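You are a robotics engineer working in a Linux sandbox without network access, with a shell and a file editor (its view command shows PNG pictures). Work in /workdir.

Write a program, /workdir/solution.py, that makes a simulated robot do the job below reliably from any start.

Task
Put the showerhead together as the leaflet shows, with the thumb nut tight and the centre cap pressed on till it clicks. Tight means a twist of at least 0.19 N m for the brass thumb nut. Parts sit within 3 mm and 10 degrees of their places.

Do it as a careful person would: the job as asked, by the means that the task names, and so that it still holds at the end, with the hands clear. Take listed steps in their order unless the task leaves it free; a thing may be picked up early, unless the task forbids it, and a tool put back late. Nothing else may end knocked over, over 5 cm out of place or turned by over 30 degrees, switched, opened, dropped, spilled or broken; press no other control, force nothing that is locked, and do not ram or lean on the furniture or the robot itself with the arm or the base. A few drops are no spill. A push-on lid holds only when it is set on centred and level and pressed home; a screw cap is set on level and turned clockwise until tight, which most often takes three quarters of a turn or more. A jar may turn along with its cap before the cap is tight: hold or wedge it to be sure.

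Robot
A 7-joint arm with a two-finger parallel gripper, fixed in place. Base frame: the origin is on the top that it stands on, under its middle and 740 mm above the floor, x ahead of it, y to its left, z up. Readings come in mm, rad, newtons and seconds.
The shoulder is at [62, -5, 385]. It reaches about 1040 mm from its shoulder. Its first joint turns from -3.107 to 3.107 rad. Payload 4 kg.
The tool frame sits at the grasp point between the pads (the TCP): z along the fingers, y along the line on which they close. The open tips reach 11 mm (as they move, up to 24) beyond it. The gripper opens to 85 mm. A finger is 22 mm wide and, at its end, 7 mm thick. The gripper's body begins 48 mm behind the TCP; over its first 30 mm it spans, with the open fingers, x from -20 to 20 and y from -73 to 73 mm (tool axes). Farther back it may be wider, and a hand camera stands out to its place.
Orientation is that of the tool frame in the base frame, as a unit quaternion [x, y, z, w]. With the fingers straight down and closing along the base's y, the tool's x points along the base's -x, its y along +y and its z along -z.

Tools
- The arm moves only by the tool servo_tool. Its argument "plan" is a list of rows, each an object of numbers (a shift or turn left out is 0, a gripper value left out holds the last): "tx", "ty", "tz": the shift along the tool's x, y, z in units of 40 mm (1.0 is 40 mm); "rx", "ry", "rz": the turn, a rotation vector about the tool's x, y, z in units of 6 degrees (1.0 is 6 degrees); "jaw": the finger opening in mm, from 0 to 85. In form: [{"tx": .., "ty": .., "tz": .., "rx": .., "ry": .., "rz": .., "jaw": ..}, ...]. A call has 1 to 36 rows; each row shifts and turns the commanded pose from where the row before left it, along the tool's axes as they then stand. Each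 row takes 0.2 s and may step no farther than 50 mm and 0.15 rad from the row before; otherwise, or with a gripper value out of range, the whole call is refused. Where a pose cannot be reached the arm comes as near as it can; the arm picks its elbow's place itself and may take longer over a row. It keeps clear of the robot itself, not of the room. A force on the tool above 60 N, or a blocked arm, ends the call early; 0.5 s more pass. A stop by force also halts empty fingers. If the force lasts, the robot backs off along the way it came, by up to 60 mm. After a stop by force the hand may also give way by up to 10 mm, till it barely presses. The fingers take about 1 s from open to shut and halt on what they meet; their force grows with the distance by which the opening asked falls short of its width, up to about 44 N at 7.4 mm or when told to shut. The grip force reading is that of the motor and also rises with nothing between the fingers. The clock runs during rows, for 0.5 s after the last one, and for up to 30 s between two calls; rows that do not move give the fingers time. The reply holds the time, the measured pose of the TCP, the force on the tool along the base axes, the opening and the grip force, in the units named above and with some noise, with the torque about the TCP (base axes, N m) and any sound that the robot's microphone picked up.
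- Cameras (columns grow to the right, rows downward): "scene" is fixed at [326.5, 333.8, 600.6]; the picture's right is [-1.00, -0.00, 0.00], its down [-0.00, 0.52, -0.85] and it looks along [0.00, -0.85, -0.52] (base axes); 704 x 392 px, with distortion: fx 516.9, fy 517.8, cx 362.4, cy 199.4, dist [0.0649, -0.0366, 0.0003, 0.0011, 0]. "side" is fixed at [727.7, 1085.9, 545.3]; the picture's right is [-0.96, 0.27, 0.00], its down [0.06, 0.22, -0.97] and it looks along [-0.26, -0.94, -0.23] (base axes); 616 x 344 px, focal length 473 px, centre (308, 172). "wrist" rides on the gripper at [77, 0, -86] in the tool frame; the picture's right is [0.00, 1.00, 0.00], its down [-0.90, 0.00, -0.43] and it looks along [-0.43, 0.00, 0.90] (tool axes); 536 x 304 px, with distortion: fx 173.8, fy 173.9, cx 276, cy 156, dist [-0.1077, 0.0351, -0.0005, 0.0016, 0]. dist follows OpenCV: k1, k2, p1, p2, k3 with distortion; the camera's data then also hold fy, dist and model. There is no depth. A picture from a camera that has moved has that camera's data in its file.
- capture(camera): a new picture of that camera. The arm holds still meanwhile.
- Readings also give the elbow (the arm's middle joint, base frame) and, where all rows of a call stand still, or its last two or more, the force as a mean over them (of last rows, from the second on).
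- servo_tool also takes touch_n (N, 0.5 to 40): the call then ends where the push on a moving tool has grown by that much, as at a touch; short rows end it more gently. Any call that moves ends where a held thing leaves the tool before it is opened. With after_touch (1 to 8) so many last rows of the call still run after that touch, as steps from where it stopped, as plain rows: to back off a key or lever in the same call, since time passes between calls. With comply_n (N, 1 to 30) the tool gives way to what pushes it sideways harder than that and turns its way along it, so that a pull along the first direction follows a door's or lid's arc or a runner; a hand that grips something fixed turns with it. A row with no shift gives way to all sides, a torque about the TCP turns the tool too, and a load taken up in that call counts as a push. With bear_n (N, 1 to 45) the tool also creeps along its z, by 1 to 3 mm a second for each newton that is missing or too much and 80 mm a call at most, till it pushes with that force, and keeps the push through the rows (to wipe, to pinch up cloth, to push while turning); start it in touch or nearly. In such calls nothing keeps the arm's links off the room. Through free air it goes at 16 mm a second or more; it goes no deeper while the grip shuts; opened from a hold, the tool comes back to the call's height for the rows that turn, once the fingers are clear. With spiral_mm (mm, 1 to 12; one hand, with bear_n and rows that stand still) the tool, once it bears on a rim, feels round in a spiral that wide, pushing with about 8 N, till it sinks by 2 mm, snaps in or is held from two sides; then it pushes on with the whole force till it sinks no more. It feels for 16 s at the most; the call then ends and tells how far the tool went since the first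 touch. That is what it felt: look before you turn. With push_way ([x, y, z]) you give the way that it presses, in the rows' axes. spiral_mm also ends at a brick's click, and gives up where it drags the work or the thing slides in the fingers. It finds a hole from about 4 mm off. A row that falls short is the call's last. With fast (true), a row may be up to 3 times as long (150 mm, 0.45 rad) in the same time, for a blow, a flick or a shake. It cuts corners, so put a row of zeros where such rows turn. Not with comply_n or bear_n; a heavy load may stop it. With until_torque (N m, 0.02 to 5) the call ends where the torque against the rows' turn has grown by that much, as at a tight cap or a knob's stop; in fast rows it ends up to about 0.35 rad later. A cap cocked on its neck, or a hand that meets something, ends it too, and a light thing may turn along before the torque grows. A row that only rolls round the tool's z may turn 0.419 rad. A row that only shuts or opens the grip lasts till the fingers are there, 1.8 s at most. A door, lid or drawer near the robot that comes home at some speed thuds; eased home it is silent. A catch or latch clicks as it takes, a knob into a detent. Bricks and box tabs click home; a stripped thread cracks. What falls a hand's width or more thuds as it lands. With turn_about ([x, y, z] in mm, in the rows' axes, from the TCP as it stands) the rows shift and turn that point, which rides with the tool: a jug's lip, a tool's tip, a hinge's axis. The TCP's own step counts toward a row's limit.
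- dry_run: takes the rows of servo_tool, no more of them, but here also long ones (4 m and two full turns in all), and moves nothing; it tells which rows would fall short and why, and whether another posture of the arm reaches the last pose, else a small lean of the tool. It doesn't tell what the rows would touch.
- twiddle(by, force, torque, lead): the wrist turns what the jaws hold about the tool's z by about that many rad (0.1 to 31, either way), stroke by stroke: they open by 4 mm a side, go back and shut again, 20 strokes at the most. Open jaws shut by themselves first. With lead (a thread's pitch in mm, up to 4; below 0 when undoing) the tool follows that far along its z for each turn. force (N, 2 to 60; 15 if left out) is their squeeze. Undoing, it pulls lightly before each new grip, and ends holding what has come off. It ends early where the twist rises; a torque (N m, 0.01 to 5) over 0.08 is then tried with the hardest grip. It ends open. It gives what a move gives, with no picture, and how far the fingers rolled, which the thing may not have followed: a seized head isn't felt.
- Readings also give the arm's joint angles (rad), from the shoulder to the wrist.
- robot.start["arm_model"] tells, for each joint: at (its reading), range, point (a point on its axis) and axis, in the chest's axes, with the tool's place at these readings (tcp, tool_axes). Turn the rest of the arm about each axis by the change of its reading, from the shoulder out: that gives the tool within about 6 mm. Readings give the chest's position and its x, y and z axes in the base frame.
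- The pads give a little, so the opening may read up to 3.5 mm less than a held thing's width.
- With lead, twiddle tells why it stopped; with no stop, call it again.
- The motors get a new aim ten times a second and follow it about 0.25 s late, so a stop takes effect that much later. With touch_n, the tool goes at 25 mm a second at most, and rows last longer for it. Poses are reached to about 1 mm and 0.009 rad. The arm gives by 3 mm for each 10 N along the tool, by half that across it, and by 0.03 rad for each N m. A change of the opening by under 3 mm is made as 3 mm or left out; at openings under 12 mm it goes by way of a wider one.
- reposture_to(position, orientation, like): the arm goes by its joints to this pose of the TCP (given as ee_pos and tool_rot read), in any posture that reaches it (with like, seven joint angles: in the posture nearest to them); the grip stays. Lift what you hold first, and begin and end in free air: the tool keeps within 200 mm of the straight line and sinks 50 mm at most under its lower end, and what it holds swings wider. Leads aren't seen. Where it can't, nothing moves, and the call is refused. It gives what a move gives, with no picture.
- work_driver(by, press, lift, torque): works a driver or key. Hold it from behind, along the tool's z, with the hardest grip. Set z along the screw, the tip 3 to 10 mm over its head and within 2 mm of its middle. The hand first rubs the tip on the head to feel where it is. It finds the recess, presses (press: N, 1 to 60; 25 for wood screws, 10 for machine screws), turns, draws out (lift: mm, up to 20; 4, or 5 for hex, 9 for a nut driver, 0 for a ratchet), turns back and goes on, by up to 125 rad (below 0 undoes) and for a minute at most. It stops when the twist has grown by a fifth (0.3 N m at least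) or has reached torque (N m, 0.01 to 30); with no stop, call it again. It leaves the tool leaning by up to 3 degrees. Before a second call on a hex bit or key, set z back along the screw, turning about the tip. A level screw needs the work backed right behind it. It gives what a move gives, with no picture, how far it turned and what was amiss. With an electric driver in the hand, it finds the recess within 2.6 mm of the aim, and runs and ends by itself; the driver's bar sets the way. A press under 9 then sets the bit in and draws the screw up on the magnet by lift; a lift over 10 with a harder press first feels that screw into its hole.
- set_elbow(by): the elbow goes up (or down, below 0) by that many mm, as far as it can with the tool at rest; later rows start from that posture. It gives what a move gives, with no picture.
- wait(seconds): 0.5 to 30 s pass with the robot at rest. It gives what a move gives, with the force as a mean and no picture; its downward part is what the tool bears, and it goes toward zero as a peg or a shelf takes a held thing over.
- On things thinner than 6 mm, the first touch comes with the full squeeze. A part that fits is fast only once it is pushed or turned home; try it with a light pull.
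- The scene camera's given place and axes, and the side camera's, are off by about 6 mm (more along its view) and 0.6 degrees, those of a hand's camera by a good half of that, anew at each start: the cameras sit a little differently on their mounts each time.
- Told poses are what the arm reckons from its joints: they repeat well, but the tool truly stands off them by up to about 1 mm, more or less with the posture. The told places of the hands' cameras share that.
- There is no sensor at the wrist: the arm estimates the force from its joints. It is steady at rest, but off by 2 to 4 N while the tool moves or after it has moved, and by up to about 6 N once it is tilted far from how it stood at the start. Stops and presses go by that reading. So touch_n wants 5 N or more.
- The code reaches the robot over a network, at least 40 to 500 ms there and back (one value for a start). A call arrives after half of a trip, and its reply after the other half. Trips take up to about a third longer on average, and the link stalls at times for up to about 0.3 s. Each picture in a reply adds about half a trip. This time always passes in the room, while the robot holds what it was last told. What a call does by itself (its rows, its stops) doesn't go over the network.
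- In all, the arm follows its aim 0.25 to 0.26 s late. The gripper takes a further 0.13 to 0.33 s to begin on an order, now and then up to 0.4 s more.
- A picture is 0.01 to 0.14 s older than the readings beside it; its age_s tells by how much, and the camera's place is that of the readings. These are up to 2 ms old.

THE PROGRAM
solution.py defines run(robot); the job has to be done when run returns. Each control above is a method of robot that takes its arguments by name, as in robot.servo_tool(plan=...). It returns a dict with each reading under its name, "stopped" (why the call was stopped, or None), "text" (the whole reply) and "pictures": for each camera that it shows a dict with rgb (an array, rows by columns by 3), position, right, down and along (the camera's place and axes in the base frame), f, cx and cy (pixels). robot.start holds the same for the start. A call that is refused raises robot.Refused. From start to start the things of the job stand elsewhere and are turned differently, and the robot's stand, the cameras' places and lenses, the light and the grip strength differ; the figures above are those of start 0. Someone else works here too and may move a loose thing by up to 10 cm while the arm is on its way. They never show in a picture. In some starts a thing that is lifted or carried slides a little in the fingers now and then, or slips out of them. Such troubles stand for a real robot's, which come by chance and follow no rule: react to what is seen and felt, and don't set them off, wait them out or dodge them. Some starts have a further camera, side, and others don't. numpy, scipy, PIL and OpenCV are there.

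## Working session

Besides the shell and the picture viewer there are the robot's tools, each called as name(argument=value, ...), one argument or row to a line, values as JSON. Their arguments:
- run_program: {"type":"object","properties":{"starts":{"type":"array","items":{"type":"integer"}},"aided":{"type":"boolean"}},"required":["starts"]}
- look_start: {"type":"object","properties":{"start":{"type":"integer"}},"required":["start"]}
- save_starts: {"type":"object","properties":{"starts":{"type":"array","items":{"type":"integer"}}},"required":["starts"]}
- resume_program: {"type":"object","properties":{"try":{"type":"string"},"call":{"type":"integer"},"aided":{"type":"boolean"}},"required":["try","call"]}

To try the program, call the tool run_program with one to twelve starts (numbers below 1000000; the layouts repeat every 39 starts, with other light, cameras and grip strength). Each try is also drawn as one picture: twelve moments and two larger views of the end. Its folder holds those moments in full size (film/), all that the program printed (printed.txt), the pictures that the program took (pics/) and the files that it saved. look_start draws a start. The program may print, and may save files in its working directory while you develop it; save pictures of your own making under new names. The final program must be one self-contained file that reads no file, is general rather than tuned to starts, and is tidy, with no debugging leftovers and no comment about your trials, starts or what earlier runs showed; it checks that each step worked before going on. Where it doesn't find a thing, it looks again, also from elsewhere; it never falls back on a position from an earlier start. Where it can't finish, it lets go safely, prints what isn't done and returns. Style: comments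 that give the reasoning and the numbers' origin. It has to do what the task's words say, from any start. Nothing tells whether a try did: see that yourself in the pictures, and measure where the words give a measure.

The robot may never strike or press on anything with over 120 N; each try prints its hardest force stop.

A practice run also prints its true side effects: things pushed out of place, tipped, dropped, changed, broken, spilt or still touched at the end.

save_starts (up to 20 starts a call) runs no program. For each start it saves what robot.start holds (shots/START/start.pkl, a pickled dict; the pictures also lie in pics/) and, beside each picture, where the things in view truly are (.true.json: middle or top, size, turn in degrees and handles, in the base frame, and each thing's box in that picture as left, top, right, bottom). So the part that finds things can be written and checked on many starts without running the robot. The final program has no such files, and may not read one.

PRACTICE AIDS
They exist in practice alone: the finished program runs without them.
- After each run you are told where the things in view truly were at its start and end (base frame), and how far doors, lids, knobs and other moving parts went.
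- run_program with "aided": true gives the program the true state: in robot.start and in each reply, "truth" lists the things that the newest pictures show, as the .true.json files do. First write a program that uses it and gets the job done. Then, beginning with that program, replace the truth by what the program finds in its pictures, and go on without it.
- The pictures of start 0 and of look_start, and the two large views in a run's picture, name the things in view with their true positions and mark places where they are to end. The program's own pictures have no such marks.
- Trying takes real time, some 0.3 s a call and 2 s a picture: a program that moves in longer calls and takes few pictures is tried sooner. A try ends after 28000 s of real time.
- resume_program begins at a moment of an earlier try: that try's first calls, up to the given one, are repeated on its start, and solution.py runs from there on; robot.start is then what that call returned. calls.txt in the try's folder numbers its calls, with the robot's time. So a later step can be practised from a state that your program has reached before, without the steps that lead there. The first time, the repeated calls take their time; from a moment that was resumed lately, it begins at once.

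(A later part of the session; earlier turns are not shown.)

```bash
cd /workdir; cat src/p3_fit.py src/p3b_models.py src/p4_arm.py
```

```text
# An outline in a thing's own frame: points, the way along it, the way out of the thing, and a mix of red, green and
# blue that is higher inside than outside.
Outline = namedtuple("Outline", "points along outward mix")
LIGHT = np.array([1.0, 1.0, 1.0]) / 3
YELLOW = np.array([0.5, 0.5, -1.0])


def circle(centre, radius, mix, count=48, hole=False):
    angles = (np.arange(count) + 0.5) * 2 * math.pi / count
    out = np.stack([np.cos(angles), np.sin(angles), np.zeros(count)], -1)
    return Outline(np.asarray(centre, float) + radius * out, np.cross(UP, out), -out if hole else out, mix)


def line(start, end, outward, mix, count):
    start, end = np.asarray(start, float), np.asarray(end, float)
    along = (end - start) / np.linalg.norm(end - start)
    return Outline(np.linspace(start, end, count), np.tile(along, (count, 1)), np.tile(outward, (count, 1)), mix)


def only(outline, keep):
    return Outline(outline.points[keep], outline.along[keep], outline.outward[keep], outline.mix)


def flanks(radius, low, high, eye, mix, count):
    """The two lines at which an upright cylinder on the axis is seen edge-on."""
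    distance = math.hypot(eye[0], eye[1])
    if distance < 3 * radius:
        return []
    ways = [heading(math.atan2(eye[1], eye[0]) + side * math.acos(radius / distance)) for side in (-1, 1)]
    return [line(radius * way + low * UP, radius * way + high * UP, way, mix, count) for way in ways]


def find_edges(view, outline, origin, axes, reach):
    """Search across the outline, up to reach pixels each way, for the steepest drop of its colour mix.

    Returns which points have one, the pixel found and the direction across the outline."""
    points = origin + outline.points @ axes.T
    pixels = view.project(points)
    along = view.project(points + 0.2 * outline.along @ axes.T) - pixels
    across = along[:, ::-1] * [1, -1] / (np.linalg.norm(along, axis=1, keepdims=True) + 1e-9)
    out = view.project(points + 0.2 * outline.outward @ axes.T) - pixels
    across *= np.where((across * out).sum(1, keepdims=True) < 0, -1, 1)
    steps = np.arange(-reach - 2, reach + 2.01, 0.25)
    grid = pixels[:, None] + steps[None, :, None] * across[:, None]
    profile = view.sample(view.rgb, grid) @ outline.mix
    taps = np.arange(-8, 9) * 0.25
    slope = -taps * np.exp(-taps ** 2 / (2 * 0.7 ** 2))
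    drop = cv2.filter2D(profile, -1, (slope / slope[:8].sum())[None])[:, 8:-8]
    peak = np.argmax(drop * (1 - 0.4 * (steps[8:-8] / reach) ** 2), axis=1)
    rows = np.arange(len(peak))
    # Climb from the weighted peak to the plain one, so that the weighting does not hold the outline back.
    for _ in range(3):
        near = np.clip(peak[:, None] + [-1, 0, 1], 0, drop.shape[1] - 1)
        peak = near[rows, np.argmax(drop[rows[:, None], near], axis=1)]
    inner = np.clip(peak, 1, drop.shape[1] - 2)
    before, top, after = (drop[rows, inner + k] for k in (-1, 0, 1))
    offset = steps[8 + inner] + 0.125 * (before - after) / np.minimum(before - 2 * top + after, -1e-6)
    found = pixels + offset[:, None] * across
    # 3 grey levels is above the grain of the cameras.
    good = (peak == inner) & (top > 3) & (top > 0.25 * np.percentile(top, 75))
    visible = view.shows(pixels - 2 * across) & view.shows(pixels + 2 * across)
    return visible, visible & good & view.shows(found), found, across


Fit = namedtuple("Fit", "values share error")


def fit_outlines(views, outlines_for, place, start, spread, reaches):
    """Move a model until its outlines lie on the edges in the views.

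    place(values) gives the model's origin and axes; outlines_for(eye) gives its outlines as seen from there.
    spread says how far each value may stray from its start. Returns the values, the share of the outlines' visible
    points that lie within 0.7 pixels of an edge, and their typical miss in pixels."""
    start, spread = np.array(start, float), np.array(spread, float)
    values, share, error = start.copy(), 0.0, 9.0
    for reach in reaches:
        origin, axes = place(values)
        matches, visible_count = [], 0
        for view in views:
            parts = []
            for outline in outlines_for((view.position - origin) @ axes):
                if len(outline.points):
                    visible, good, found, across = find_edges(view, outline, origin, axes, reach)
                    visible_count += visible.sum()
                    parts.append((outline.points[good], found[good], across[good]))
            if parts:
                matches.append((view, *map(np.vstack, zip(*parts))))
        count = sum(len(match[1]) for match in matches)
        if count < 8:
            return Fit(values, 0.0, 9.0)

        def misses(scaled):
            origin, axes = place(start + scaled * spread)
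            return np.concatenate([((view.project(origin + points @ axes.T) - found) * across).sum(1)
                                   for view, points, found, across in matches] + [0.3 * scaled])

        solution = least_squares(misses, (values - start) / spread, loss="cauchy", f_scale=max(0.3, reach / 5),
                                 max_nfev=25)
        values = start + solution.x * spread
        place(values)
        miss = np.abs(solution.fun[:count])
        share, error = float((miss < 0.7).sum() / visible_count), float(np.median(miss))
    return Fit(values, share, error)


# The body in its own frame (origin on the table under the post, x along the handle), from a fit to many pictures.
SOCKET = np.array([15.7, 0.0, 39.0])
POST_TOP = 88.0
Body = namedtuple("Body", "origin yaw")


def behind_body(points, eye, stack):
    """Which points are hidden by head, post, handle, clamp, or the parts stacked on the head up to that height."""
    rays = points[:, None] + np.linspace(0.01, 0.7, 70)[None, :, None] * (eye - points[:, None])
    x, y, z = rays[..., 0], np.abs(rays[..., 1]), rays[..., 2]
    r, risen = np.hypot(x, y), z - points[:, None, 2]
    solid = (((r < 37) & (z < 38) & (risen > 1)) | ((r < 27) & (z < 42) & (risen > 4)) | ((r < 31) & (z < stack))
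             | ((r < 8.2) & (z < 54)) | ((r < 7) & (z < 74)) | ((r < 4.5) & (z < 90))
             | ((x > 20) & (x < 235) & (y < 15) & (z < 38) & (risen > 1))
             | ((x > 125) & (x < 165) & (y < 23) & (z < 42)))
    return solid.any(1)


def cradle_outlines(eye, stack=0.0):
    """The cradle's plate, 235 x 79.4 x 6 mm. Where the eye sees a side of it, the outline is that side's foot."""
    outlines = []
    for start, end, out, count in (((-42, 39.7), (187, 39.7), (0, 1), 50), ((-42, -39.7), (187, -39.7), (0, -1), 50),
                                   ((-44.7, -37), (-44.7, 37), (-1, 0), 20), ((190.4, -37), (190.4, 37), (1, 0), 14)):
        z = 0.0 if (eye[:2] - start) @ out > 0 else 6.1
        outlines.append(line((*start, z), (*end, z), (*out, 0), -LIGHT, count))
    return [only(outline, ~behind_body(outline.points, eye, stack)) for outline in outlines]


def body_outlines(eye, stack=0.0):
    """The cradle, its four screws, the limiter's socket and the post."""
    rounds = [circle((x, y, 9.6), 3.9, LIGHT, 12) for x in (-36, 180) for y in (-30.9, 30.9)]
    rounds.append(circle(SOCKET, 6.6, -LIGHT, 32))
    outlines = [only(outline, ~behind_body(outline.points, eye, stack)) for outline in rounds]
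    if not stack:
        outlines += flanks(7.8, 42, 50, eye, YELLOW, 8)
        tip, distance = circle((0, 0, POST_TOP), 3.0, YELLOW, 24), math.hypot(eye[0], eye[1])
        outlines.append(only(tip, (tip.outward[:, :2] @ eye[:2] < -0.3 * distance) & (distance > 30)))
    return outlines + cradle_outlines(eye, stack)


def upright(values):
    return np.array([values[0], values[1], 0.0]), turn(UP * values[2])


# For each colour, the mix that sets it off best from table, rack and cradle.
MIXES = {"green": np.array([-1.0, 1.0, 0.0]), "orange": np.array([1.0, -1.0, 0.0]), "brass": YELLOW,
         "blue": np.array([-1.0, 0.0, 1.0]), "white": np.array([-0.4, 0.0, 1.0]), "black": -LIGHT,
         "chrome": np.array([-0.5, 0.0, 1.0])}


def part_outlines(part, eye):
    """A part's outline around its foot's middle: the top rim where no side is seen, else the foot's rim; its bore."""
    mix, count = MIXES[part.colour], int(24 + 2 * part.radius)

    def wall(radius, hole):
        top, foot = (circle((0, 0, z), radius, mix, count, hole) for z in (part.height, 0))
        faces_eye = ((eye - top.points) * top.outward).sum(1) > 0
        return [only(top, ~faces_eye), only(foot, faces_eye)]

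    outlines = wall(part.radius, False) + flanks(part.radius, 2, part.height - 2, eye, mix, int(part.height / 3))
    if part is SEAL:
        outlines += wall(25.0, True)
    elif part is PLATE:
        outlines = outlines[:1] + [only(circle((0, 0, part.height), part.radius, mix, count),
                                        ((eye - circle((0, 0, 0), part.radius, mix, count).points)
                                         * circle((0, 0, 0), part.radius, mix, count).outward).sum(1) > 0)]
    elif part is CHAMBER:
        outlines.append(circle((0, 0, part.height), 6.5, LIGHT, 24, True))
    elif part is LIMITER:
        outlines.append(circle((0, 0, part.height), 2.0, LIGHT, 8, True))
    return outlines


def fit_part(views, part, foot, spread, reaches=(5, 3, 2)):
    """The middle of a level part's foot."""
    return fit_outlines(views, lambda eye: part_outlines(part, eye), lambda values: (values, np.eye(3)),
                        foot, spread, reaches)


def quarter_heading(view, part, foot, axes=np.eye(3)):
    """Heading (mod 90 degrees) of the mat's four nozzle groups or the plate's four windows, and how clear it is.

    They face the flats of the square hole. Their heading is the phase of the fourth harmonic on a ring."""
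    angles = np.radians(np.arange(0, 360, 2.0))
    ways = np.stack([np.cos(angles), np.sin(angles), 0 * angles], -1)
    radii, z = (np.arange(17.0, 25.1), 7.0) if part is MAT else (np.arange(18.0, 23.1), 3.0)
    pixels = view.project(foot + (radii[:, None, None] * ways + z * UP) @ axes.T)
    values = view.sample(view.rgb, pixels) @ (-LIGHT if part is MAT else -MIXES["chrome"])
    seen = view.shows(pixels).all(0)
    if seen.sum() < 60:
        return 0.0, 0.0
    waves = [f(k * angles[seen]) for k in (4, 1) for f in (np.cos, np.sin)] + [np.ones(seen.sum())]
    profile = values.mean(0)[seen]
    weights = np.linalg.lstsq(np.array(waves).T, profile, rcond=None)[0]
    rest = profile - np.array(waves[2:]).T @ weights[2:]
    return math.atan2(weights[1], weights[0]) / 4, math.hypot(*weights[:2]) / (math.sqrt(2) * rest.std() + 1e-6)


# A hand pose: the TCP, the heading of the camera's side of the hand, and how far the fingers lean towards it.
# The lean turns about the line on which the fingers close, so the pads stay upright and a held part level.
Pose = namedtuple("Pose", "point yaw lean")
CAMERA = np.array([77.0, 0.0, -86.0])
SHOULDER = np.array([60.0, 0.0, 385.0])


def tool_axes(yaw, lean):
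    return turn(UP * yaw) @ np.diag([1.0, -1.0, -1.0]) @ turn([0.0, lean, 0.0])


def azimuth(point):
    return math.atan2(point[1] - ARM_AXIS[1], point[0] - ARM_AXIS[0])


def reachable(pose):
    """The wrist, 310 mm behind the TCP, can be 243 to 735 mm from the shoulder; near those ends the arm is clumsy."""
    wrist = pose.point - 310 * tool_axes(pose.yaw, pose.lean)[:, 2]
    return 275 < np.linalg.norm(wrist - SHOULDER) < 718


class Arm:
    """Moves the hand between poses and keeps track of the commanded pose, from which all rows count."""

    def __init__(self, robot):
        self.robot = robot
        self.mount = np.zeros(6)
        self.read(robot.start)
        self.aim = self.pose

    def read(self, reply):
        self.reply = reply
        self.point = np.array(reply["ee_pos"], float)
        self.axes = Rotation.from_quat(reply["tool_rot"]).as_matrix()
        self.opening = float(reply["gripper_width"])
        self.force = np.array(reply.get("mean force", reply["wrist_force"]), float)
        yaw = math.atan2(self.axes[0, 1], -self.axes[1, 1])
        self.pose = Pose(self.point, yaw, math.asin(self.axes[:, 2] @ heading(yaw)))
        return reply

    def rows(self, goal, step=40.0, turn_step=0.13, spin=None):
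        """Rows in a straight line to the goal. The yaw goes the way round that keeps the last joint off its ends."""
        start = self.aim
        if spin is None:
            swing = wrap(azimuth(goal.point) - azimuth(start.point))
            joint = self.reply["joint angles"][6]
            spin = wrap(joint + goal.yaw - start.yaw - swing) - joint + swing
        angle = math.hypot(spin, goal.lean - start.lean)
        count = max(1, math.ceil(max(np.linalg.norm(goal.point - start.point) / step, angle / turn_step)))
        rows, point, axes = [], start.point, self.aim_axes
        for share in np.arange(1, count + 1) / count:
            next_point = start.point + share * (goal.point - start.point)
            next_axes = tool_axes(start.yaw + share * spin, start.lean + share * (goal.lean - start.lean))
            shift = axes.T @ (next_point - point) / 40
            twist = Rotation.from_matrix(axes.T @ next_axes).as_rotvec() / rad(6)
            rows.append(dict(zip(("tx", "ty", "tz", "rx", "ry", "rz"), map(float, [*shift, *twist]))))
            point, axes = next_point, next_axes
        return rows

    @property
    def aim(self):
        return self._aim

    @aim.setter
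    def aim(self, pose):
        self._aim = pose
        self.aim_axes = self.axes if pose is self.pose else tool_axes(pose.yaw, pose.lean)

    def servo(self, rows, **options):
        """Run the rows; True if they ran to their end."""
        for first in range(0, len(rows), 36):
            self.read(self.robot.servo_tool(plan=rows[first:first + 36], **options))
            if self.reply["stopped"]:
                self.aim = self.pose
                return False
        return True

    def go(self, goal, jaw=None, step=40.0, **options):
        rows = self.rows(goal, step)
        if jaw is not None:
            rows[0]["jaw"] = float(jaw)
        if not self.servo(rows, **options):
            return False
        self.aim = goal
        return True

    def set_jaw(self, opening):
        self.servo([{"jaw": float(opening)}, {"tx": 0.0}, {"tx": 0.0}])

    def look(self, camera="wrist"):
        picture = self.robot.capture(camera=camera)["pictures"][camera]
        return self.view_of(picture, camera)

    def view_of(self, picture, camera):
        view = View(picture, (self.point, self.axes) if camera == "wrist" else None, self.opening)
        if view.tool:
            view.remount(self.mount)
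            view.mask_hand()
        view.tint = table_tint(view)
        view.classes = colour_classes(view)
        return view
```

```bash
cd /workdir; cat dev/x.py dev/dbg.py dev/lib.py dev/ba.py dev/vis.py dev/m.py dev/l.sh dev/lay.py; cat dev/e2.py dev/e4.py dev/e6.py dev/e7.py
```

```text
LOG=open('log.txt','w')
_print=print
def print(*a): _print(*a,file=LOG); LOG.flush()
def cam_over(c,z,yaw,lean=0.):
    R=tool_axes(yaw,lean); o=R@CAMERA
    return Pose(np.array([c[0]-o[0],c[1]-o[1],z]),yaw,lean)
M4=[318.28456,-458.63392,3.31864,0.22139,-3.07454,-0.56827,-0.00428,0.00394,-0.00398]
def settle(a,goal,tol=0.35,n=4,**k):
    a.go(goal,**k)
    for i in range(n):
        e=goal.point-a.point
        if np.hypot(*e[:2])<tol and abs(e[2])<0.7: break
        a.go(Pose(a.aim.point+0.8*e,goal.yaw,goal.lean))
def shift(a,d,**k): return a.go(Pose(a.aim.point+np.array(d,float),a.aim.yaw,a.aim.lean),**k)
def look(a,*names):
    r=a.robot.capture(camera='wrist'); v=a.view_of(r['pictures']['wrist'],'wrist')
    v.truth=r.get('truth')
    for t in v.truth or []:
        if any(n in t['name'] for n in names): print('   truth',{k:x for k,x in t.items() if k!='box'},'tcp',a.point)
    return v
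def inhand(a,part,held):
    v=look(a,part.name); e=a.point+a.axes@held
    f=fit_part([v],part,e,[5,5,.01]); g=fit_part([v],part,e,[5,5,5]); print('inhand',held,'exp',e,(f.values-e)@a.axes,round(f.share,2),round(f.error,2),(g.values-e)@a.axes,round(g.share,2),round(g.error,2))
    return v
def approach(a,part,c,yaw,lean,tipz,xoff=0,opening=None):
    a.go(Pose(at_height(a.point,135),a.aim.yaw,a.aim.lean)); a.aim=a.pose
    g=cam_over(c,130,yaw,lean)
    a.go(g,jaw=opening or min(85,2*part.radius+18)); a.set_jaw(opening or min(85,2*part.radius+18))
    v=look(a,part.name)
    f=fit_part([v],part,at_height(c,part.rest),[10,10,.01]); print('top',f)
    foot=f.values; R=tool_axes(yaw,lean)
    tcp=foot+UP*tipz+xoff*heading(yaw)-R[:,2]*tip_reach(2*part.radius)
    a.go(Pose(at_height(tcp,130),yaw,lean)); settle(a,Pose(tcp+UP*25,yaw,lean))
    settle(a,Pose(tcp,yaw,lean),step=15); say(a,'down')
    return foot,v
def pick(a,part,c,yaw,lean,tipz,jaw=0,xoff=0,opening=None):
    foot,v=approach(a,part,c,yaw,lean,tipz,xoff,opening)
    a.set_jaw(jaw); say(a,'grip')
    held=(foot-a.point)@a.axes
    inhand(a,part,held)
    shift(a,[0,0,25],step=10); a.go(Pose(at_height(a.aim.point,140),yaw,lean)); say(a,'up')
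    inhand(a,part,held)
    return held
def over(a,held,target,yaw,lean,**k):
    R=tool_axes(yaw,lean); settle(a,Pose(np.array(target,float)-R@held,yaw,lean),**k)
def foot(a,held): return a.point+a.axes@held
def still(n): return [{'tx':0.0}]*n
def bear(a,n,rows=5,**k):
    a.servo(still(rows),bear_n=n,**k); say(a,f'bear{n}'); a.aim=Pose(a.point+a.axes[:,2]*0.3*n,a.aim.yaw,a.aim.lean)
def feel(a,held,ref,depth,step=2,limit=8):
    f0=a.force[2]
    for i in range(int(depth/step)):
        shift(a,[0,0,-step]); print('  foot',foot(a,held)-ref,'F',a.force,'w',a.opening,a.reply['stopped'] or '', [x for x in a.reply['text'].split('\n') if 'sound' in x or 'hear' in x])
        if a.force[2]-f0>limit: break

import pickle
np.set_printoptions(precision=2,suppress=True,linewidth=200)
def say(a,tag=''):
    l=a.reply
    extra=[x for x in l['text'].split('\n') if x.split(':')[0] not in ('time','ee_pos','tool_rot','wrist_force','wrist_torque','gripper_width','gripper_force','joint angles','elbow',"joints allow a turn about the tool's z of",'chest position','chest axes','mean force')]
    print(tag,'t',l['time'],'p',a.point,'e',a.point-a.aim.point,'F',a.force,'Tz',l['wrist_torque'][2],'w',l['gripper_width'],'g',l['gripper_force'],extra or '')
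def keep(name,obj):
    pickle.dump(obj,open(name+'.pkl','wb'))
import glob,sys,json,pickle,time
sys.path.insert(0,'/workdir/dev')
import vis
exec(''.join(open(f).read() for f in sorted(glob.glob('/workdir/src/p*.py'))))
np.set_printoptions(precision=2,suppress=True,linewidth=200)
CAMR_=np.array([[0,1,0],[-0.9024,0,-0.4311],[-0.4311,0,0.9024]]).T
def mkview(path,opening=85.,tint=None):
    p=vis.load(path)
    tool=None
    if 'wrist' in path:
        Rc=np.array([p['right'],p['down'],p['along']]).T; R=Rc@CAMR_.T; u,_,vt=np.linalg.svd(R); R=u@vt
        tool=(p['position']-R@np.array([77,0,-86.]),R)
    v=View(p,tool,opening)
    if tool: v.mask_hand()
    v.tint=table_tint(v) if tint is None else tint; v.classes=colour_classes(v)
    return v
exec(open('/workdir/dev/lib.py').read())
def loadlog(d):
    L=pickle.load(open(glob.glob(d+'/**/log.pkl',recursive=True)[0],'rb')); out=[]
    for t,dd in L['views']:
        v=View.__new__(View); v.__dict__.update(dd); v.rgb=v.rgb.astype(np.float32); v.free=np.ones(v.rgb.shape[:2],np.float32)
        if v.tool: v.mask_hand()
        out.append((t,v))
    L['views']=out; return L
D0=dict(x0=-44,x1=190,hw=39,pt=6,sx0=-36,sx1=182,sy=31,sr=4,sz=7,hx=16,hr=6.75,hz=41,r1=7.75,r2=6.25,r3=3.25,tip=89,tr=3,br=24.5,bz=41,oy=0,pb=0)
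def hidden(P,eye):
    s=np.linspace(0.01,0.6,60)[None,:,None]; Q=P[:,None]+s*(eye-P[:,None]); r=np.hypot(Q[...,0],Q[...,1]); z=Q[...,2]; x=Q[...,0]; y=np.abs(Q[...,1])
    m=((r<37)&(z<38)&(z>P[:,None,2]+1))|((r<27)&(z<43)&(z>P[:,None,2]+3))|((r<8.2)&(z<55))|((r<7)&(z<75))|((r<4.5)&(z<91))|((x>20)&(x<235)&(y<15)&(z<39)&(z>P[:,None,2]+1))|((x>125)&(x<165)&(y<23)&(z<43))
    return m.any(1)
def outl(eye,d):
    o=[]; x0,x1,hw=d['x0'],d['x1'],d['hw']
    for a,b,n,c in [((x0+3,hw),(x1-3,hw),(0,1,0),50),((x0+3,-hw),(x1-3,-hw),(0,-1,0),50),((x0,-hw+3),(x0,hw-3),(-1,0,0),20),((x1,-hw+3),(x1,hw-3),(1,0,0),14)]:
        n=np.array(n,float); z=d['pb'] if (eye[:2]-a)@n[:2]>0 else d['pt']
        o.append(('plate',line((a[0],a[1]+d['oy'],z),(b[0],b[1]+d['oy'],z),n,-LIGHT,c),True))
    for x in (d['sx0'],d['sx1']):
        for s in (-1,1): o.append(('screw',circle((x,s*d['sy']+d['oy'],d['sz']),d['sr'],LIGHT,12),True))
    o.append(('hole',circle((d['hx'],0,d['hz']),d['hr'],-LIGHT,32),True))
    for r,lo,hi in ((d['r1'],43,51),(d['r2'],55,65),(d['r3'],76,87)):
        o+=[('post',x,False) for x in flanks(r,lo,hi,eye,YELLOW,8)]
    c=circle((0,0,d['tip']),d['tr'],YELLOW,24)
    if np.hypot(*eye[:2])>30: o.append(('tip',only(c,c.outward[:,:2]@eye[:2]<-0.3*np.hypot(*eye[:2])),False))
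    return o
def vis_outl(eye,d): return [only(o,~hidden(o.points,eye)) if h else o for _,o,h in outl(eye,d)]
if __name__=='__main__':
    runs=[]
    for s in (4,0,9,12,13,35):
        L=loadlog(f'runs/006_start{s}'); V=[v for t,v in L['views'] if t in('body','survey')]
        def place(x,V=V):
            if len(x)>3:
                for v in V: v.remount(x[3:])
            return np.array([x[0],x[1],0]),turn(UP*x[2])
        f=fit_outlines(V[:1],lambda e:vis_outl(e,D0)[:4],place,[*L['B'][:2],L['by']],[30,30,.2],[10,6,3,2])
        f=fit_outlines(V,lambda e:vis_outl(e,D0),place,[*f.values,0,0,0,0,0,0],[10,10,.1,3,3,3,.01,.01,.01],[7,5,3,2,2])
        print(s,f.values[:6],np.degrees(f.values[6:]),f.share,f.error); runs.append([V,f.values])
    keys=list(D0); d=dict(D0)
    for it in range(2):
        M=[]
        for k,(V,x) in enumerate(runs):
            o,A=np.array([x[0],x[1],0]),turn(UP*x[2])
            for v in V:
                v.remount(x[3:]); eye=(v.position-o)@A; sel=[];F=[];N=[];T=[]
                for n,ol,h in outl(eye,d):
                    _,g,f,a=find_edges(v,ol,o,A,2)
                    if h: g&=~hidden(ol.points,eye)
                    sel.append(g);F.append(f[g]);N.append(a[g]);T+=[n]*g.sum()
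                M.append((k,v,eye,np.concatenate(sel),np.vstack(F),np.vstack(N),T))
        base=lambda eye,d:np.vstack([o.points for _,o,_ in outl(eye,d)])
        P0=[base(m[2],d) for m in M]; J=[np.stack([(base(m[2],{**d,k:d[k]+1e-3})-p)[m[3]]*1e3 for k in keys],-1) for m,p in zip(M,P0)]
        sp=np.array([10,10,.1,3,3,3,.01,.01,.01])
        def res(z):
            r=[]; dd=z[:len(keys)]; X=z[len(keys):].reshape(-1,9)*sp+np.array([x for _,x in runs])
            for m,p,j in zip(M,P0,J):
                k,v,eye,sel,F,N,T=m; x=X[k]; v.remount(x[3:])
                r.append(((v.project(np.array([x[0],x[1],0])+(p[sel]+j@dd)@turn(UP*x[2]).T)-F)*N).sum(1))
            return np.concatenate(r+[0.1*dd,30*dd[-1:],(0.3*X[:,3:]/sp[3:]).ravel()])
        sol=least_squares(res,np.zeros(len(keys)+9*len(runs)),loss='cauchy',f_scale=.3,max_nfev=15)
        for i,k in enumerate(keys): d[k]+=sol.x[i]
        for k,r in enumerate(runs): r[1]=r[1]+sol.x[len(keys):].reshape(-1,9)[k]*sp
        print({k:round(float(v),2) for k,v in d.items()})
    T=np.array(sum([m[6] for m in M],[])); r=sol.fun[:len(T)]
    for n in set(T): print(n,(T==n).sum(),np.median(np.abs(r[T==n])).round(3),np.mean(np.abs(r[T==n])<0.7).round(2))
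    for V,x in runs:
        print(x[:2],np.degrees(x[2]).round(2),x[3:6],np.degrees(x[6:]))
        o=[]
        for v in V:
            v.remount(x[3:]); f=fit_outlines([v],lambda e:vis_outl(e,d),lambda y:(np.array([y[0],y[1],y[3]]),turn(UP*y[2])),[*x[:3],0],[10,10,.1,10],[2,2]); o.append((f.values-[*x[:3],0])[[0,1,3]])
        print(np.array(o).T)
    pickle.dump([x for _,x in runs],open('dev/mounts.pkl','wb'))
import numpy as np, cv2, json, glob, math
def load(path):
    d=json.load(open(path.replace('.png','.json')))
    for k in ('position','right','down','along','dist'):
        if k in d: d[k]=np.array(d[k],float)
    d['rgb']=cv2.imread(path)[:,:,::-1].copy()
    return d
def KD(p):
    return np.array([[p['f'],0,p['cx']],[0,p.get('fy',p['f']),p['cy']],[0,0,1.]]), np.array(p.get('dist',np.zeros(5)),float)
def proj(p,X):
    X=np.asarray(X,float); d=X-p['position']
    z=d@p['along']; x=d@p['right']/z; y=d@p['down']/z
    k1,k2,p1,p2,k3=p.get('dist',np.zeros(5)); r2=x*x+y*y; g=1+r2*(k1+r2*(k2+r2*k3))
    xd=x*g+2*p1*x*y+p2*(r2+2*x*x); yd=y*g+p1*(r2+2*y*y)+2*p2*x*y
    return np.stack([p['f']*xd+p['cx'],p.get('fy',p['f'])*yd+p['cy']],-1)
def ray(p,uv):
    K,D=KD(p); uv=np.asarray(uv,float).reshape(-1,1,2)
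    n=cv2.undistortPointsIter(uv,K,D,None,None,(3,50,1e-9)).reshape(-1,2)
    return n[:,:1]*p['right']+n[:,1:]*p['down']+p['along']
def onz(p,uv,z):
    r=ray(p,uv); return p['position']+r*((z-p['position'][2])/r[:,2:])
def plane(p,o,eu,ev,hu,hv,s):
    """resample picture on the plane o+u*eu+v*ev ; v up"""
    u=np.arange(-hu,hu+1e-9,s); v=np.arange(hv,-hv-1e-9,-s)
    U,V=np.meshgrid(u,v); X=np.array(o,float)+U[...,None]*np.array(eu,float)+V[...,None]*np.array(ev,float)
    m=proj(p,X).astype(np.float32)
    return cv2.remap(p['rgb'],m[...,0],m[...,1],cv2.INTER_CUBIC)
def ortho(p,c,h,s): return plane(p,c,[1,0,0],[0,1,0],h,h,s)
def save(n,rgb): cv2.imwrite(n,np.ascontiguousarray(rgb[:,:,::-1]))
def grid(ims,n):
    h=max(i.shape[0] for i in ims); w=max(i.shape[1] for i in ims)
    ims=[np.pad(i,((0,h-i.shape[0]),(0,w-i.shape[1]),(0,0))) for i in ims]
    while len(ims)%n: ims.append(np.zeros_like(ims[0]))
    return np.vstack([np.hstack(ims[j:j+n]) for j in range(0,len(ims),n)])
def gain(im,g=None):
    g=g or 250/np.percentile(im,99.5)
    return np.clip(im*g,0,255).astype(np.uint8)
import sys,glob; sys.path.insert(0,'/workdir/dev')
import vis,cv2,numpy as np
# usage: m.py run [indices] ; montage of wrist pics, cropped
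d=sys.argv[1]; fs=sorted(glob.glob(d+'/pics/*_wrist.png'))
sel=[int(x) for x in sys.argv[2].split(',')] if len(sys.argv)>2 and sys.argv[2]!='all' else range(len(fs))
crop=eval(sys.argv[3]) if len(sys.argv)>3 else (156,396,90,304)
s=float(sys.argv[4]) if len(sys.argv)>4 else 2
n=int(sys.argv[5]) if len(sys.argv)>5 else 3
ims=[]
for i in sel:
    im=cv2.imread(fs[i])[:,:,::-1][crop[2]:crop[3],crop[0]:crop[1]]
    im=cv2.resize(vis.gain(im),None,fx=s,fy=s,interpolation=cv2.INTER_CUBIC)
    cv2.putText(im,f'{i}:'+fs[i].split('/')[-1][:3],(4,16),0,0.55,(255,0,0),2); ims.append(im)
vis.save('/workdir/dev/a.png',vis.grid(ims,n)); print(len(fs))
d=$(ls -dt /workdir/runs/*|head -1); echo $d; sed "s/'size': \[[^]]*\], //; s/'name': //; s/'foot_top_z'/z/; s/'centre'/c/" $d/log.txt; ls $d/pics | grep -c wrist.png
exec(open('/workdir/dev/lib.py').read())
bodies=pickle.load(open('/workdir/dev/bodies.pkl','rb'))
def things(s):
    T={}
    for f in glob.glob(f'/workdir/shots/{s}/pics/*.true.json'):
        for t in json.load(open(f))['things']: T[t['name']]=t
    return T
if __name__=='__main__':
  print(type(bodies), bodies[0])
  for s in range(39):
    T=things(s); b=[*bodies[s][0][:2],bodies[s][1]]
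    B=np.array([b[0],b[1],0.]); 
    L=T.get('leaflet')
    out=f'{s:2d} B r{np.linalg.norm(B-ARM_AXIS):4.0f} az{math.degrees(azimuth(B)):5.0f} rel{math.degrees(wrap(b[2]-azimuth(B))):5.0f} |'
    if L:
        y=rad(L['yaw']); fr=np.array([math.sin(y),-math.cos(y),0]); al=heading(y); c=at_height(L['centre'],0)+96*fr
        out+=f' L r{np.linalg.norm(c-ARM_AXIS):4.0f} B({(B-c)@al:4.0f},{(B-c)@fr:4.0f}) |'
    for p in PARTS:
        t=[v for k,v in T.items() if p.name in k]
        if not t: out+=' ---'; continue
        P=at_height(t[0]['centre'],0)
        out+=f' {p.name.split()[-1][:3]} r{np.linalg.norm(P-ARM_AXIS):3.0f}'
        if L:
            u,v=(P-c)@al,(P-c)@fr
            d=math.hypot(max(abs(u)-210,0),max(v,0,-v-193))
            if d<150: out+=f'({u:.0f},{v:.0f})'
    print(out)
def run(robot):
    a=Arm(robot)
    def go(p,R):
        a.move(p,R); a.say()
    def tilt(yaw,t):
        # tool leaning so that the camera is lower
        return down(yaw)@Rot.from_rotvec([0,-t,0]).as_matrix()
    B=np.array([320,-459.])
    def over(c,z,yaw,back):
        h=np.array([math.cos(yaw),math.sin(yaw)])
        go([*(np.array(c)-back*h),z],down(yaw)); a.shot()
    y0=math.radians(100)
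    go([*B,250],down(y0))
    over(B,200,y0,60)
    over(B,115,y0,77)
    over(B,115,y0,20)
    over(B,115,y0,-25)
    go([*B,200],down(y0))
    # low side view
    for yaw in (y0,math.radians(55)):
        h=np.array([math.cos(yaw),math.sin(yaw),0])
        R=tilt(yaw,math.radians(45)); print(R)
        go(np.array([*B,200])+h*20,R)
        go(np.array([*B,115])+h*10,R); a.shot()
        go(np.array([*B,100])+h*40,R); a.shot()
        go(np.array([*B,200])+h*20,R)
    go([*B,200],down(y0))
    for c,z in [((293,-359),50),((388,-352),55),((208,-365),40),((114,-313),40),((489,-548),40),((358,-602),55),((397,-669),55),((436,-737),55)]:
        go([*a.pos[:2],130],down(y0))
        h=np.array([math.cos(y0),math.sin(y0)])
        go([*(np.array(c)-h*0),130],down(y0))
        go([*(np.array(c)-h*0),z],down(y0)); a.shot()
        go([*(np.array(c)-h*0),130],down(y0))
        if c[0] in (293,388,208,114): 
            go([*(np.array(c)-h*50),130],down(y0)); go([*(np.array(c)-h*40),z+15],down(y0)); a.shot()
        else:
            go([*(np.array(c)-h*60),130],down(y0)); go([*(np.array(c)-h*60),z],down(y0)); a.shot()
def cam_over(c,z,yaw,lean=0.):
    R=tool_axes(yaw,lean); o=R@CAMERA
    return Pose(np.array([c[0]-o[0],c[1]-o[1],z]),yaw,lean)
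def run(robot):
    a=Arm(robot)
    v=a.view_of(robot.start['pictures']['scene'],'scene')
    _,B,by=spot_body(v,ARM_AXIS,950)[0]
    parts={p:spot_part(v,p,ARM_AXIS,950) for p in PARTS}
    az=azimuth(B); log=[]
    def shot(tag):
        w=a.look(); w.classes=None; log.append((tag,w)); say(a,tag); print(a.reply['joint angles'])
    a.go(Pose(at_height(a.point,330),a.pose.yaw,0))
    a.go(cam_over(B,330,az)); 
    w=a.look(); _,B,by=spot_body(w,B,150)[0]; print(B,by); shot('survey')
    for dy,back,z,lean in [(0,77,200,0),(0,60,130,0),(-90,60,130,0),(-90,0,130,0),(0,0,130,0),(90,0,130,0),(90,60,130,0),(0,10,135,25),(0,-10,125,-15)]:
        y=az+rad(dy)
        a.go(Pose(at_height(B-back*heading(y),z),y,rad(lean))); shot('body')
    for p in PARTS:
        if not parts[p]: continue
        c=parts[p][0][1]; y=azimuth(c)
        for lean in (0,10,-10,20,-20,30,35):
            g=cam_over(c,120,y,rad(lean))
            if reachable(g): break
        else: continue
        if np.linalg.norm(g.point[:2]-ARM_AXIS[:2])<260: continue
        a.go(g); shot(p.name)
    keep('log',dict(B=B,by=by,views=[(t,dict(w.__dict__,rgb=w.rgb.astype(np.uint8),free=None)) for t,w in log]))
def run(robot):
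    a=Arm(robot); a.mount=np.array(M4[3:]); B=np.array([*M4[:2],0]); by=M4[2]
    held=pick(a,LIMITER,(293,-359),by+rad(30),0,8,xoff=3)
    S=B+turn(UP*by)@SOCKET
    over(a,held,at_height(S,100),by,0); say(a,'over')
    over(a,held,S+UP*4,by,0,step=15); inhand(a,LIMITER,held); say(a,'above')
    feel(a,held,S,20)
    inhand(a,LIMITER,held)
    a.set_jaw(22); say(a,'open'); look(a,'limiter'); shift(a,[0,0,70],step=15); look(a,'limiter')
    c,v=approach(a,SEAL,(358,-602),rad(-60),0,1.0)
    for j in (56,53,50,46):
        a.set_jaw(j); say(a,f'jaw{j}'); look(a,'seal')
    a.set_jaw(53); held=(c-a.point)@a.axes
    shift(a,[0,0,25],step=10); say(a,'up'); inhand(a,SEAL,held)
def run(robot):
    a=Arm(robot); a.mount=np.array(M4[3:]); B=np.array([*M4[:2],0]); by=M4[2]
    y=rad(-62); shift(a,[0,0,40]); look(a)
    held=pick(a,CAP,(114,-313),y,0,4,jaw=15)
    over(a,held,at_height(B,100),y,0); say(a,'over'); inhand(a,CAP,held); print(a.reply['joint angles'])
    over(a,held,at_height(B,92),y,0,step=6,touch_n=8); say(a,'over')
    f0=a.force[2]
    for i in range(14):
        shift(a,[0,0,-2]); say(a,str(foot(a,held)-B))
        if a.force[2]-f0>35: break
    inhand(a,CAP,held)
    shift(a,[0,0,i*0+11]); say(a,str(foot(a,held)-B))
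    for i in range(2):
        shift(a,[0,0,2]); say(a,str(foot(a,held)-B))
    shift(a,[0,0,-4])
    a.set_jaw(40); say(a,'open'); shift(a,[0,0,60],step=15); look(a,'cap')
```

View /workdir/start0/pics/000_scene.png

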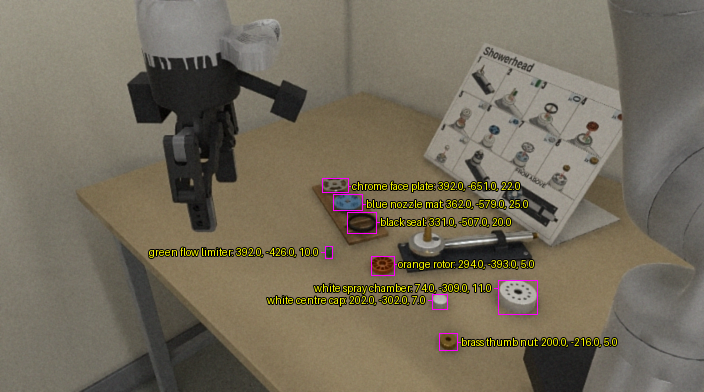

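View /workdir/dev/leaf.png

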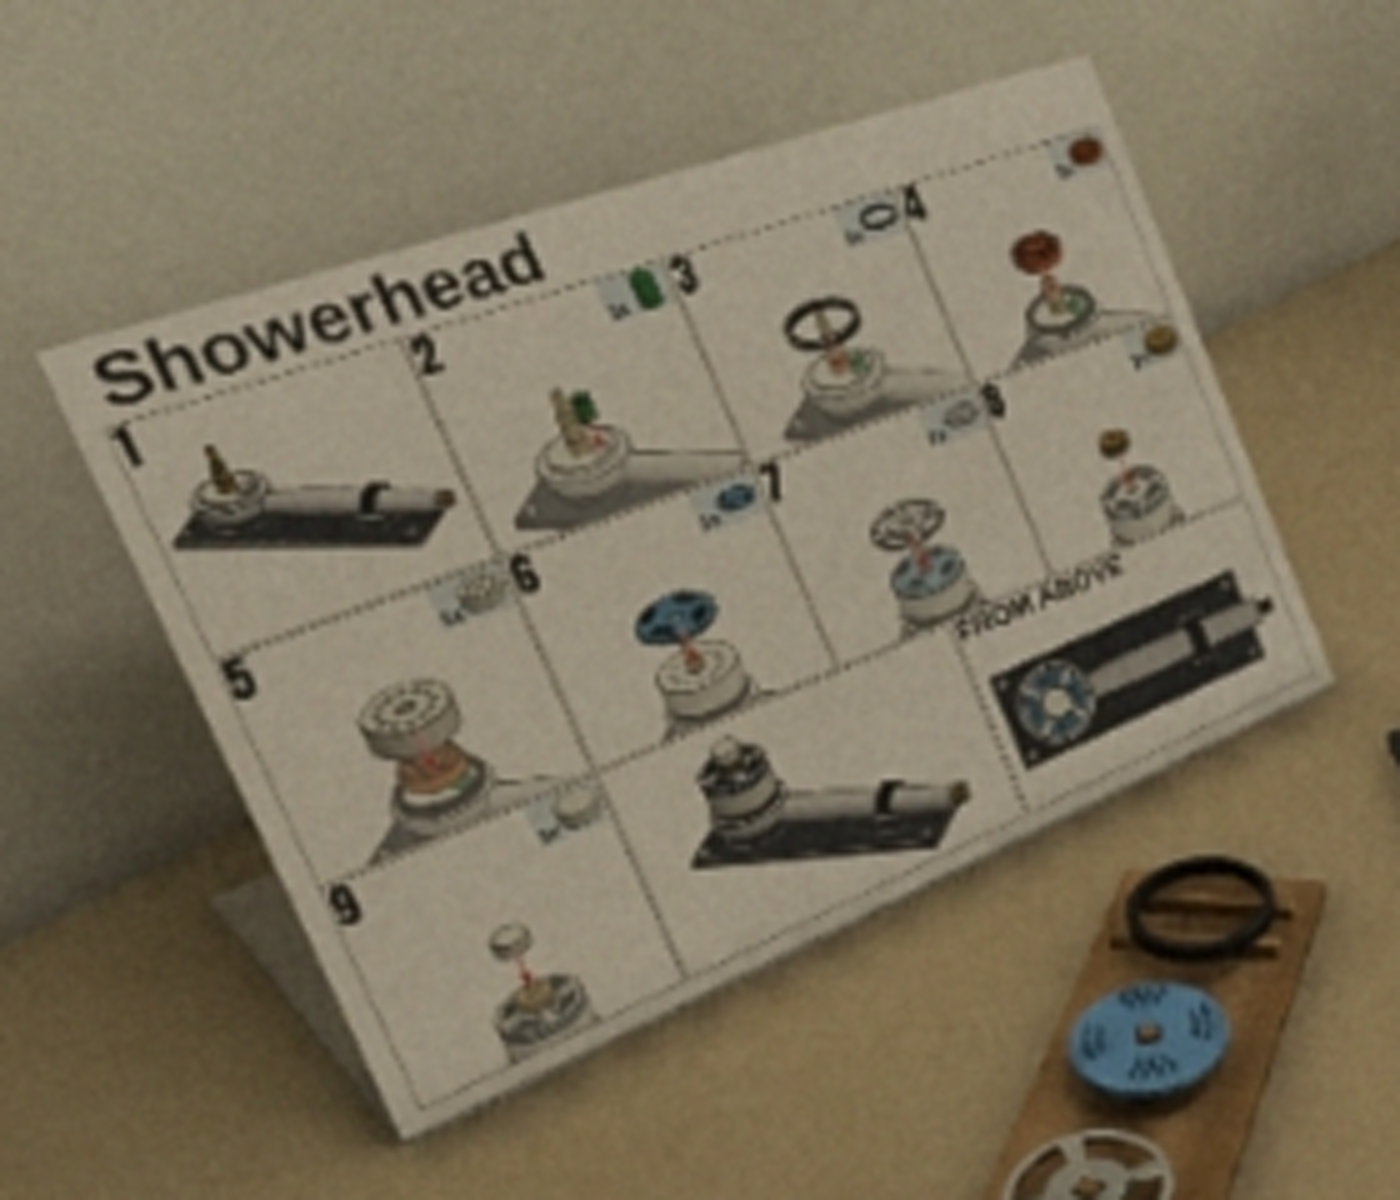

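```bash
cd /workdir; python3 dev/lay.py; cat shots/0/pics/000_scene.true.json | head -c 3000; ls shots/0/pics shots/1/pics
```

```text
<class 'dict'> (array([ 210., -430.,   12.]), 3.3161256313323975)
 0 B r 455 az  -71 rel  -99 | lim r540 sea r575 rot r457 cha r309 mat r653 pla r731 nut r257 cap r334
 1 B r 524 az  -55 rel -115 | lim r770 sea r643 rot r589 cha r422 mat r719 pla r796 nut r407 cap r382
 2 B r 589 az  -74 rel  -96 | lim r491 sea r726 rot r395 cha r462 mat r759 pla r798 nut r509 cap r397
 3 B r 527 az  -60 rel -110 | lim r570 sea r634 rot r748 cha r258 mat r701 pla r770 nut r387 cap r477
 4 B r 533 az  -60 rel -110 | L r 630 B( -19, 278) | lim r428 sea r672 rot r696 cha r481 mat r749 pla r827 nut r394 cap r318
 5 B r 535 az  -60 rel -110 | L r 612 B( -93, 275) | lim r734 sea r715 rot r630(-76,54) cha r414 mat r791 pla r867 nut r394 cap r548
 6 B r 438 az  -63 rel -102 | L r 630 B( 136, 245) | lim r388 sea r545 rot r411 cha r278 mat r616 pla r688 nut r316 cap r452
 7 B r 560 az  -70 rel -100 | lim r365 sea r720 rot r636 cha r395 mat r797 pla r875 nut r438 cap r322
 8 B r 522 az  -54 rel -116 | lim r720 sea r652 rot r739 cha r409 mat r725 pla r799 nut r391 cap r362
 9 B r 429 az  -56 rel -114 | L r 492 B(-151, 261) | lim r271 sea r598 rot r499(-129,95) cha r182 mat r663 pla r730 nut r306 cap r351
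10 B r 533 az  -60 rel -110 | L r 682 B( -32, 251) | lim r609 sea r649 rot r481 cha r401 mat r727 pla r804(-277,134) nut r367 cap r405
11 B r 424 az  -78 rel  -92 | L r 655 B(  79, 241) | lim r407 sea r618(-76,123) rot r547 cha r275 mat r657 pla r701 nut r542(46,108) cap r336
12 B r 529 az  -22 rel -103 | L r 726 B(  89, 246) | lim r431 sea r669 rot r615 cha r621(45,124) mat r745 pla r822 nut r459 cap r499(242,67)
13 B r 542 az   24 rel   31 | lim r689 sea r457 rot r458 cha r865 mat r422 pla r399 nut r641 cap r629
14 B r 561 az   11 rel -136 | lim r424 sea r686 rot r547 cha r553 mat r738 pla r794 nut r554 cap r487
15 B r 502 az  -67 rel -103 | L r 587 B( -72, 231) | lim r385 sea r626 rot r545 cha r401(172,104) mat r705 pla r783 nut r349 cap r583(-72,78)
16 B r 418 az  -65 rel -105 | L r 565 B(  28, 217) | lim r635 sea r583(-95,98) rot r643 cha r299 mat r651(-173,100) pla r720(-251,102) nut r290 cap r268
17 B r 524 az  -61 rel -109 | lim r691 sea r657 rot r409 cha r285 mat r735 pla r812 nut r360 cap r514
18 B r 545 az  -77 rel  -93 | lim r528 sea r668 rot r545 cha r397 mat r725 pla r784 nut r301 cap r458
19 B r 417 az  -56 rel -114 | L r 525 B(  26, 275) | lim r648 sea r588(-126,132) rot r790 cha r365 mat r636 pla r690 nut r297 cap r478
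20 B r 472 az  -66 rel -104 | L r 643 B( -35, 297) | lim r508 sea r600 rot r541(14,120) cha r334 mat r675(-167,125) pla r752(-241,96) nut r374 cap r255
21 B r 393 az  -15 rel -110 | L r 552 B(  37, 240) | lim r494 sea r518 rot r513(-13,80) cha r207 mat r591 pla r666 nut r272 cap r310
22 B r 479 az  -74 rel  -96 | L r 649 B(  15, 290) | lim r582 sea r675(-133,142) rot r373 cha r415(201,132) mat r738 pla r804 nut r378 cap r309
23 B r 521 az  -56 rel -114 | lim r602 sea r673 rot r400 cha r257 mat r742 pla r812 nut r335 cap r332
24 B r 396 az   62 rel  -97 | L r 516 B( -63, 228) | lim r490 sea r542(-124,69) rot r796 cha r258 mat r606(-201,60) pla r673(-279,53) nut r463 cap r391
25 B r 523 az  -73 rel  -97 | lim r826 sea r658 rot r490 cha r349 mat r725 pla r796 nut r427 cap r446
26 B r 575 az  -69 rel -101 | lim r600 sea r666 rot r538 cha r430 mat r739 pla r812 nut r277 cap r432
27 B r 445 az  -61 rel -109 | L r 487 B(-150, 233) | lim r342 sea r602 rot r307 cha r256 mat r680 pla r757 nut r287 cap r255
28 B r 439 az  -67 rel -103 | L r 648 B( 124, 228) | lim r357 sea r539 rot r366 cha r271 mat r616 pla r693 nut r530(92,76) cap r509(137,47)
29 B r 383 az  -66 rel -104 | lim r490 sea r577 rot r472 cha r379 mat r644 pla r713 nut r269 cap r294
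30 B r 517 az   73 rel   27 | lim r661 sea r415 rot r464 cha r565 mat r354 pla r301 nut r800 cap r792
31 B r 527 az  -60 rel -110 | lim r387 sea r649 rot r651 cha r403 mat r693 pla r743 nut r551 cap r388
32 B r 568 az  -70 rel -100 | L r 687 B( -19, 209) | lim r425 sea r720(-122,89) rot r554 cha r431 mat r772(-197,109) pla r828(-272,128) nut r334 cap r469
33 B r 545 az  -75 rel  -95 | L r 683 B( -67, 215) | lim r646 sea r697(-155,90) rot r734 cha r566 mat r764(-230,67) pla r834(-305,44) nut r386 cap r434
34 B r 427 az   21 rel -146 | lim r528 sea r535 rot r795 cha r356 mat r598 pla r665 nut r477 cap r252
35 B r 549 az  -75 rel  -95 | lim r430 sea r706 rot r541 cha r459 mat r784 pla r862 nut r430 cap r389
36 B r 480 az  -76 rel  -94 | L r 656 B(  65, 186) | lim r833(-282,68) sea r637(-61,93) rot r363 cha r498 mat r707(-138,77) pla r778(-214,62) nut r393 cap r509(319,-4)
37 B r 514 az  -19 rel   74 | L r 301 B( 243, 162) | lim r358 sea r389(117,106) rot r747 cha r520 mat r318(47,141) pla r252 nut r654 cap r664(359,-77)
38 B r 519 az  -71 rel  -99 | L r 644 B( -53, 267) | lim r383 sea r712(-185,108) rot r507 cha r388 mat r786(-262,91) pla r860(-337,74) nut r319 cap r497(153,69)
{"time_s": 0.0, "things": [{"name": "green flow limiter", "centre": [392.0, -426.0, 10.0], "size": [13.0, 13.0, 19.0], "yaw": 19.0, "tilt": 0, "foot_top_z": [0.0, 19.0], "box": [325, 246, 332, 258]}, {"name": "black seal", "centre": [331.0, -507.0, 20.0], "size": [58.0, 58.0, 8.0], "yaw": 113.0, "tilt": 0, "foot_top_z": [16.0, 24.0], "box": [347, 212, 376, 233]}, {"name": "orange rotor", "centre": [294.0, -393.0, 5.0], "size": [42.0, 42.0, 10.0], "yaw": -46.0, "tilt": 0, "foot_top_z": [0.0, 10.0], "box": [371, 256, 394, 275]}, {"name": "white spray chamber", "centre": [74.0, -309.0, 11.0], "size": [58.0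, 58.0, 21.0], "yaw": 171.0, "tilt": 0, "foot_top_z": [0.0, 21.0], "box": [498, 280, 537, 314]}, {"name": "blue nozzle mat", "centre": [362.0, -579.0, 25.0], "size": [57.0, 57.0, 9.0], "yaw": 133.0, "tilt": 0, "foot_top_z": [20.0, 29.0], "box": [333, 194, 362, 210]}, {"name": "chrome face plate", "centre": [392.0, -651.0, 22.0], "size": [58.0, 58.0, 4.0], "yaw": 98.0, "tilt": 0, "foot_top_z": [20.0, 24.0], "box": [322, 178, 348, 192]}, {"name": "brass thumb nut", "centre": [200.0, -216.0, 5.0], "size": [26.0, 26.0, 10.0], "yaw": -126.0, "tilt": 0, "foot_top_z": [0.0, 10.0], "box": [439, 333, 457, 350]}, {"name": "white centre cap", "centre": [202.0, -302.0, 7.0], "size": [24.0, 24.0, 13.0], "yaw": -97.0, "tilt": 0, "foot_top_z": [0.0, 13.0], "box": [432, 294, 447, 309]}]}shots/0/pics:
000_scene.json
000_scene.png
000_scene.true.json
000_side.json
000_side.png
000_side.true.json
000_wrist.json
000_wrist.png
000_wrist.true.json

shots/1/pics:
000_scene.json
000_scene.png
000_scene.true.json
000_side.json
000_side.png
000_side.true.json
000_wrist.json
000_wrist.png
000_wrist.true.json
```

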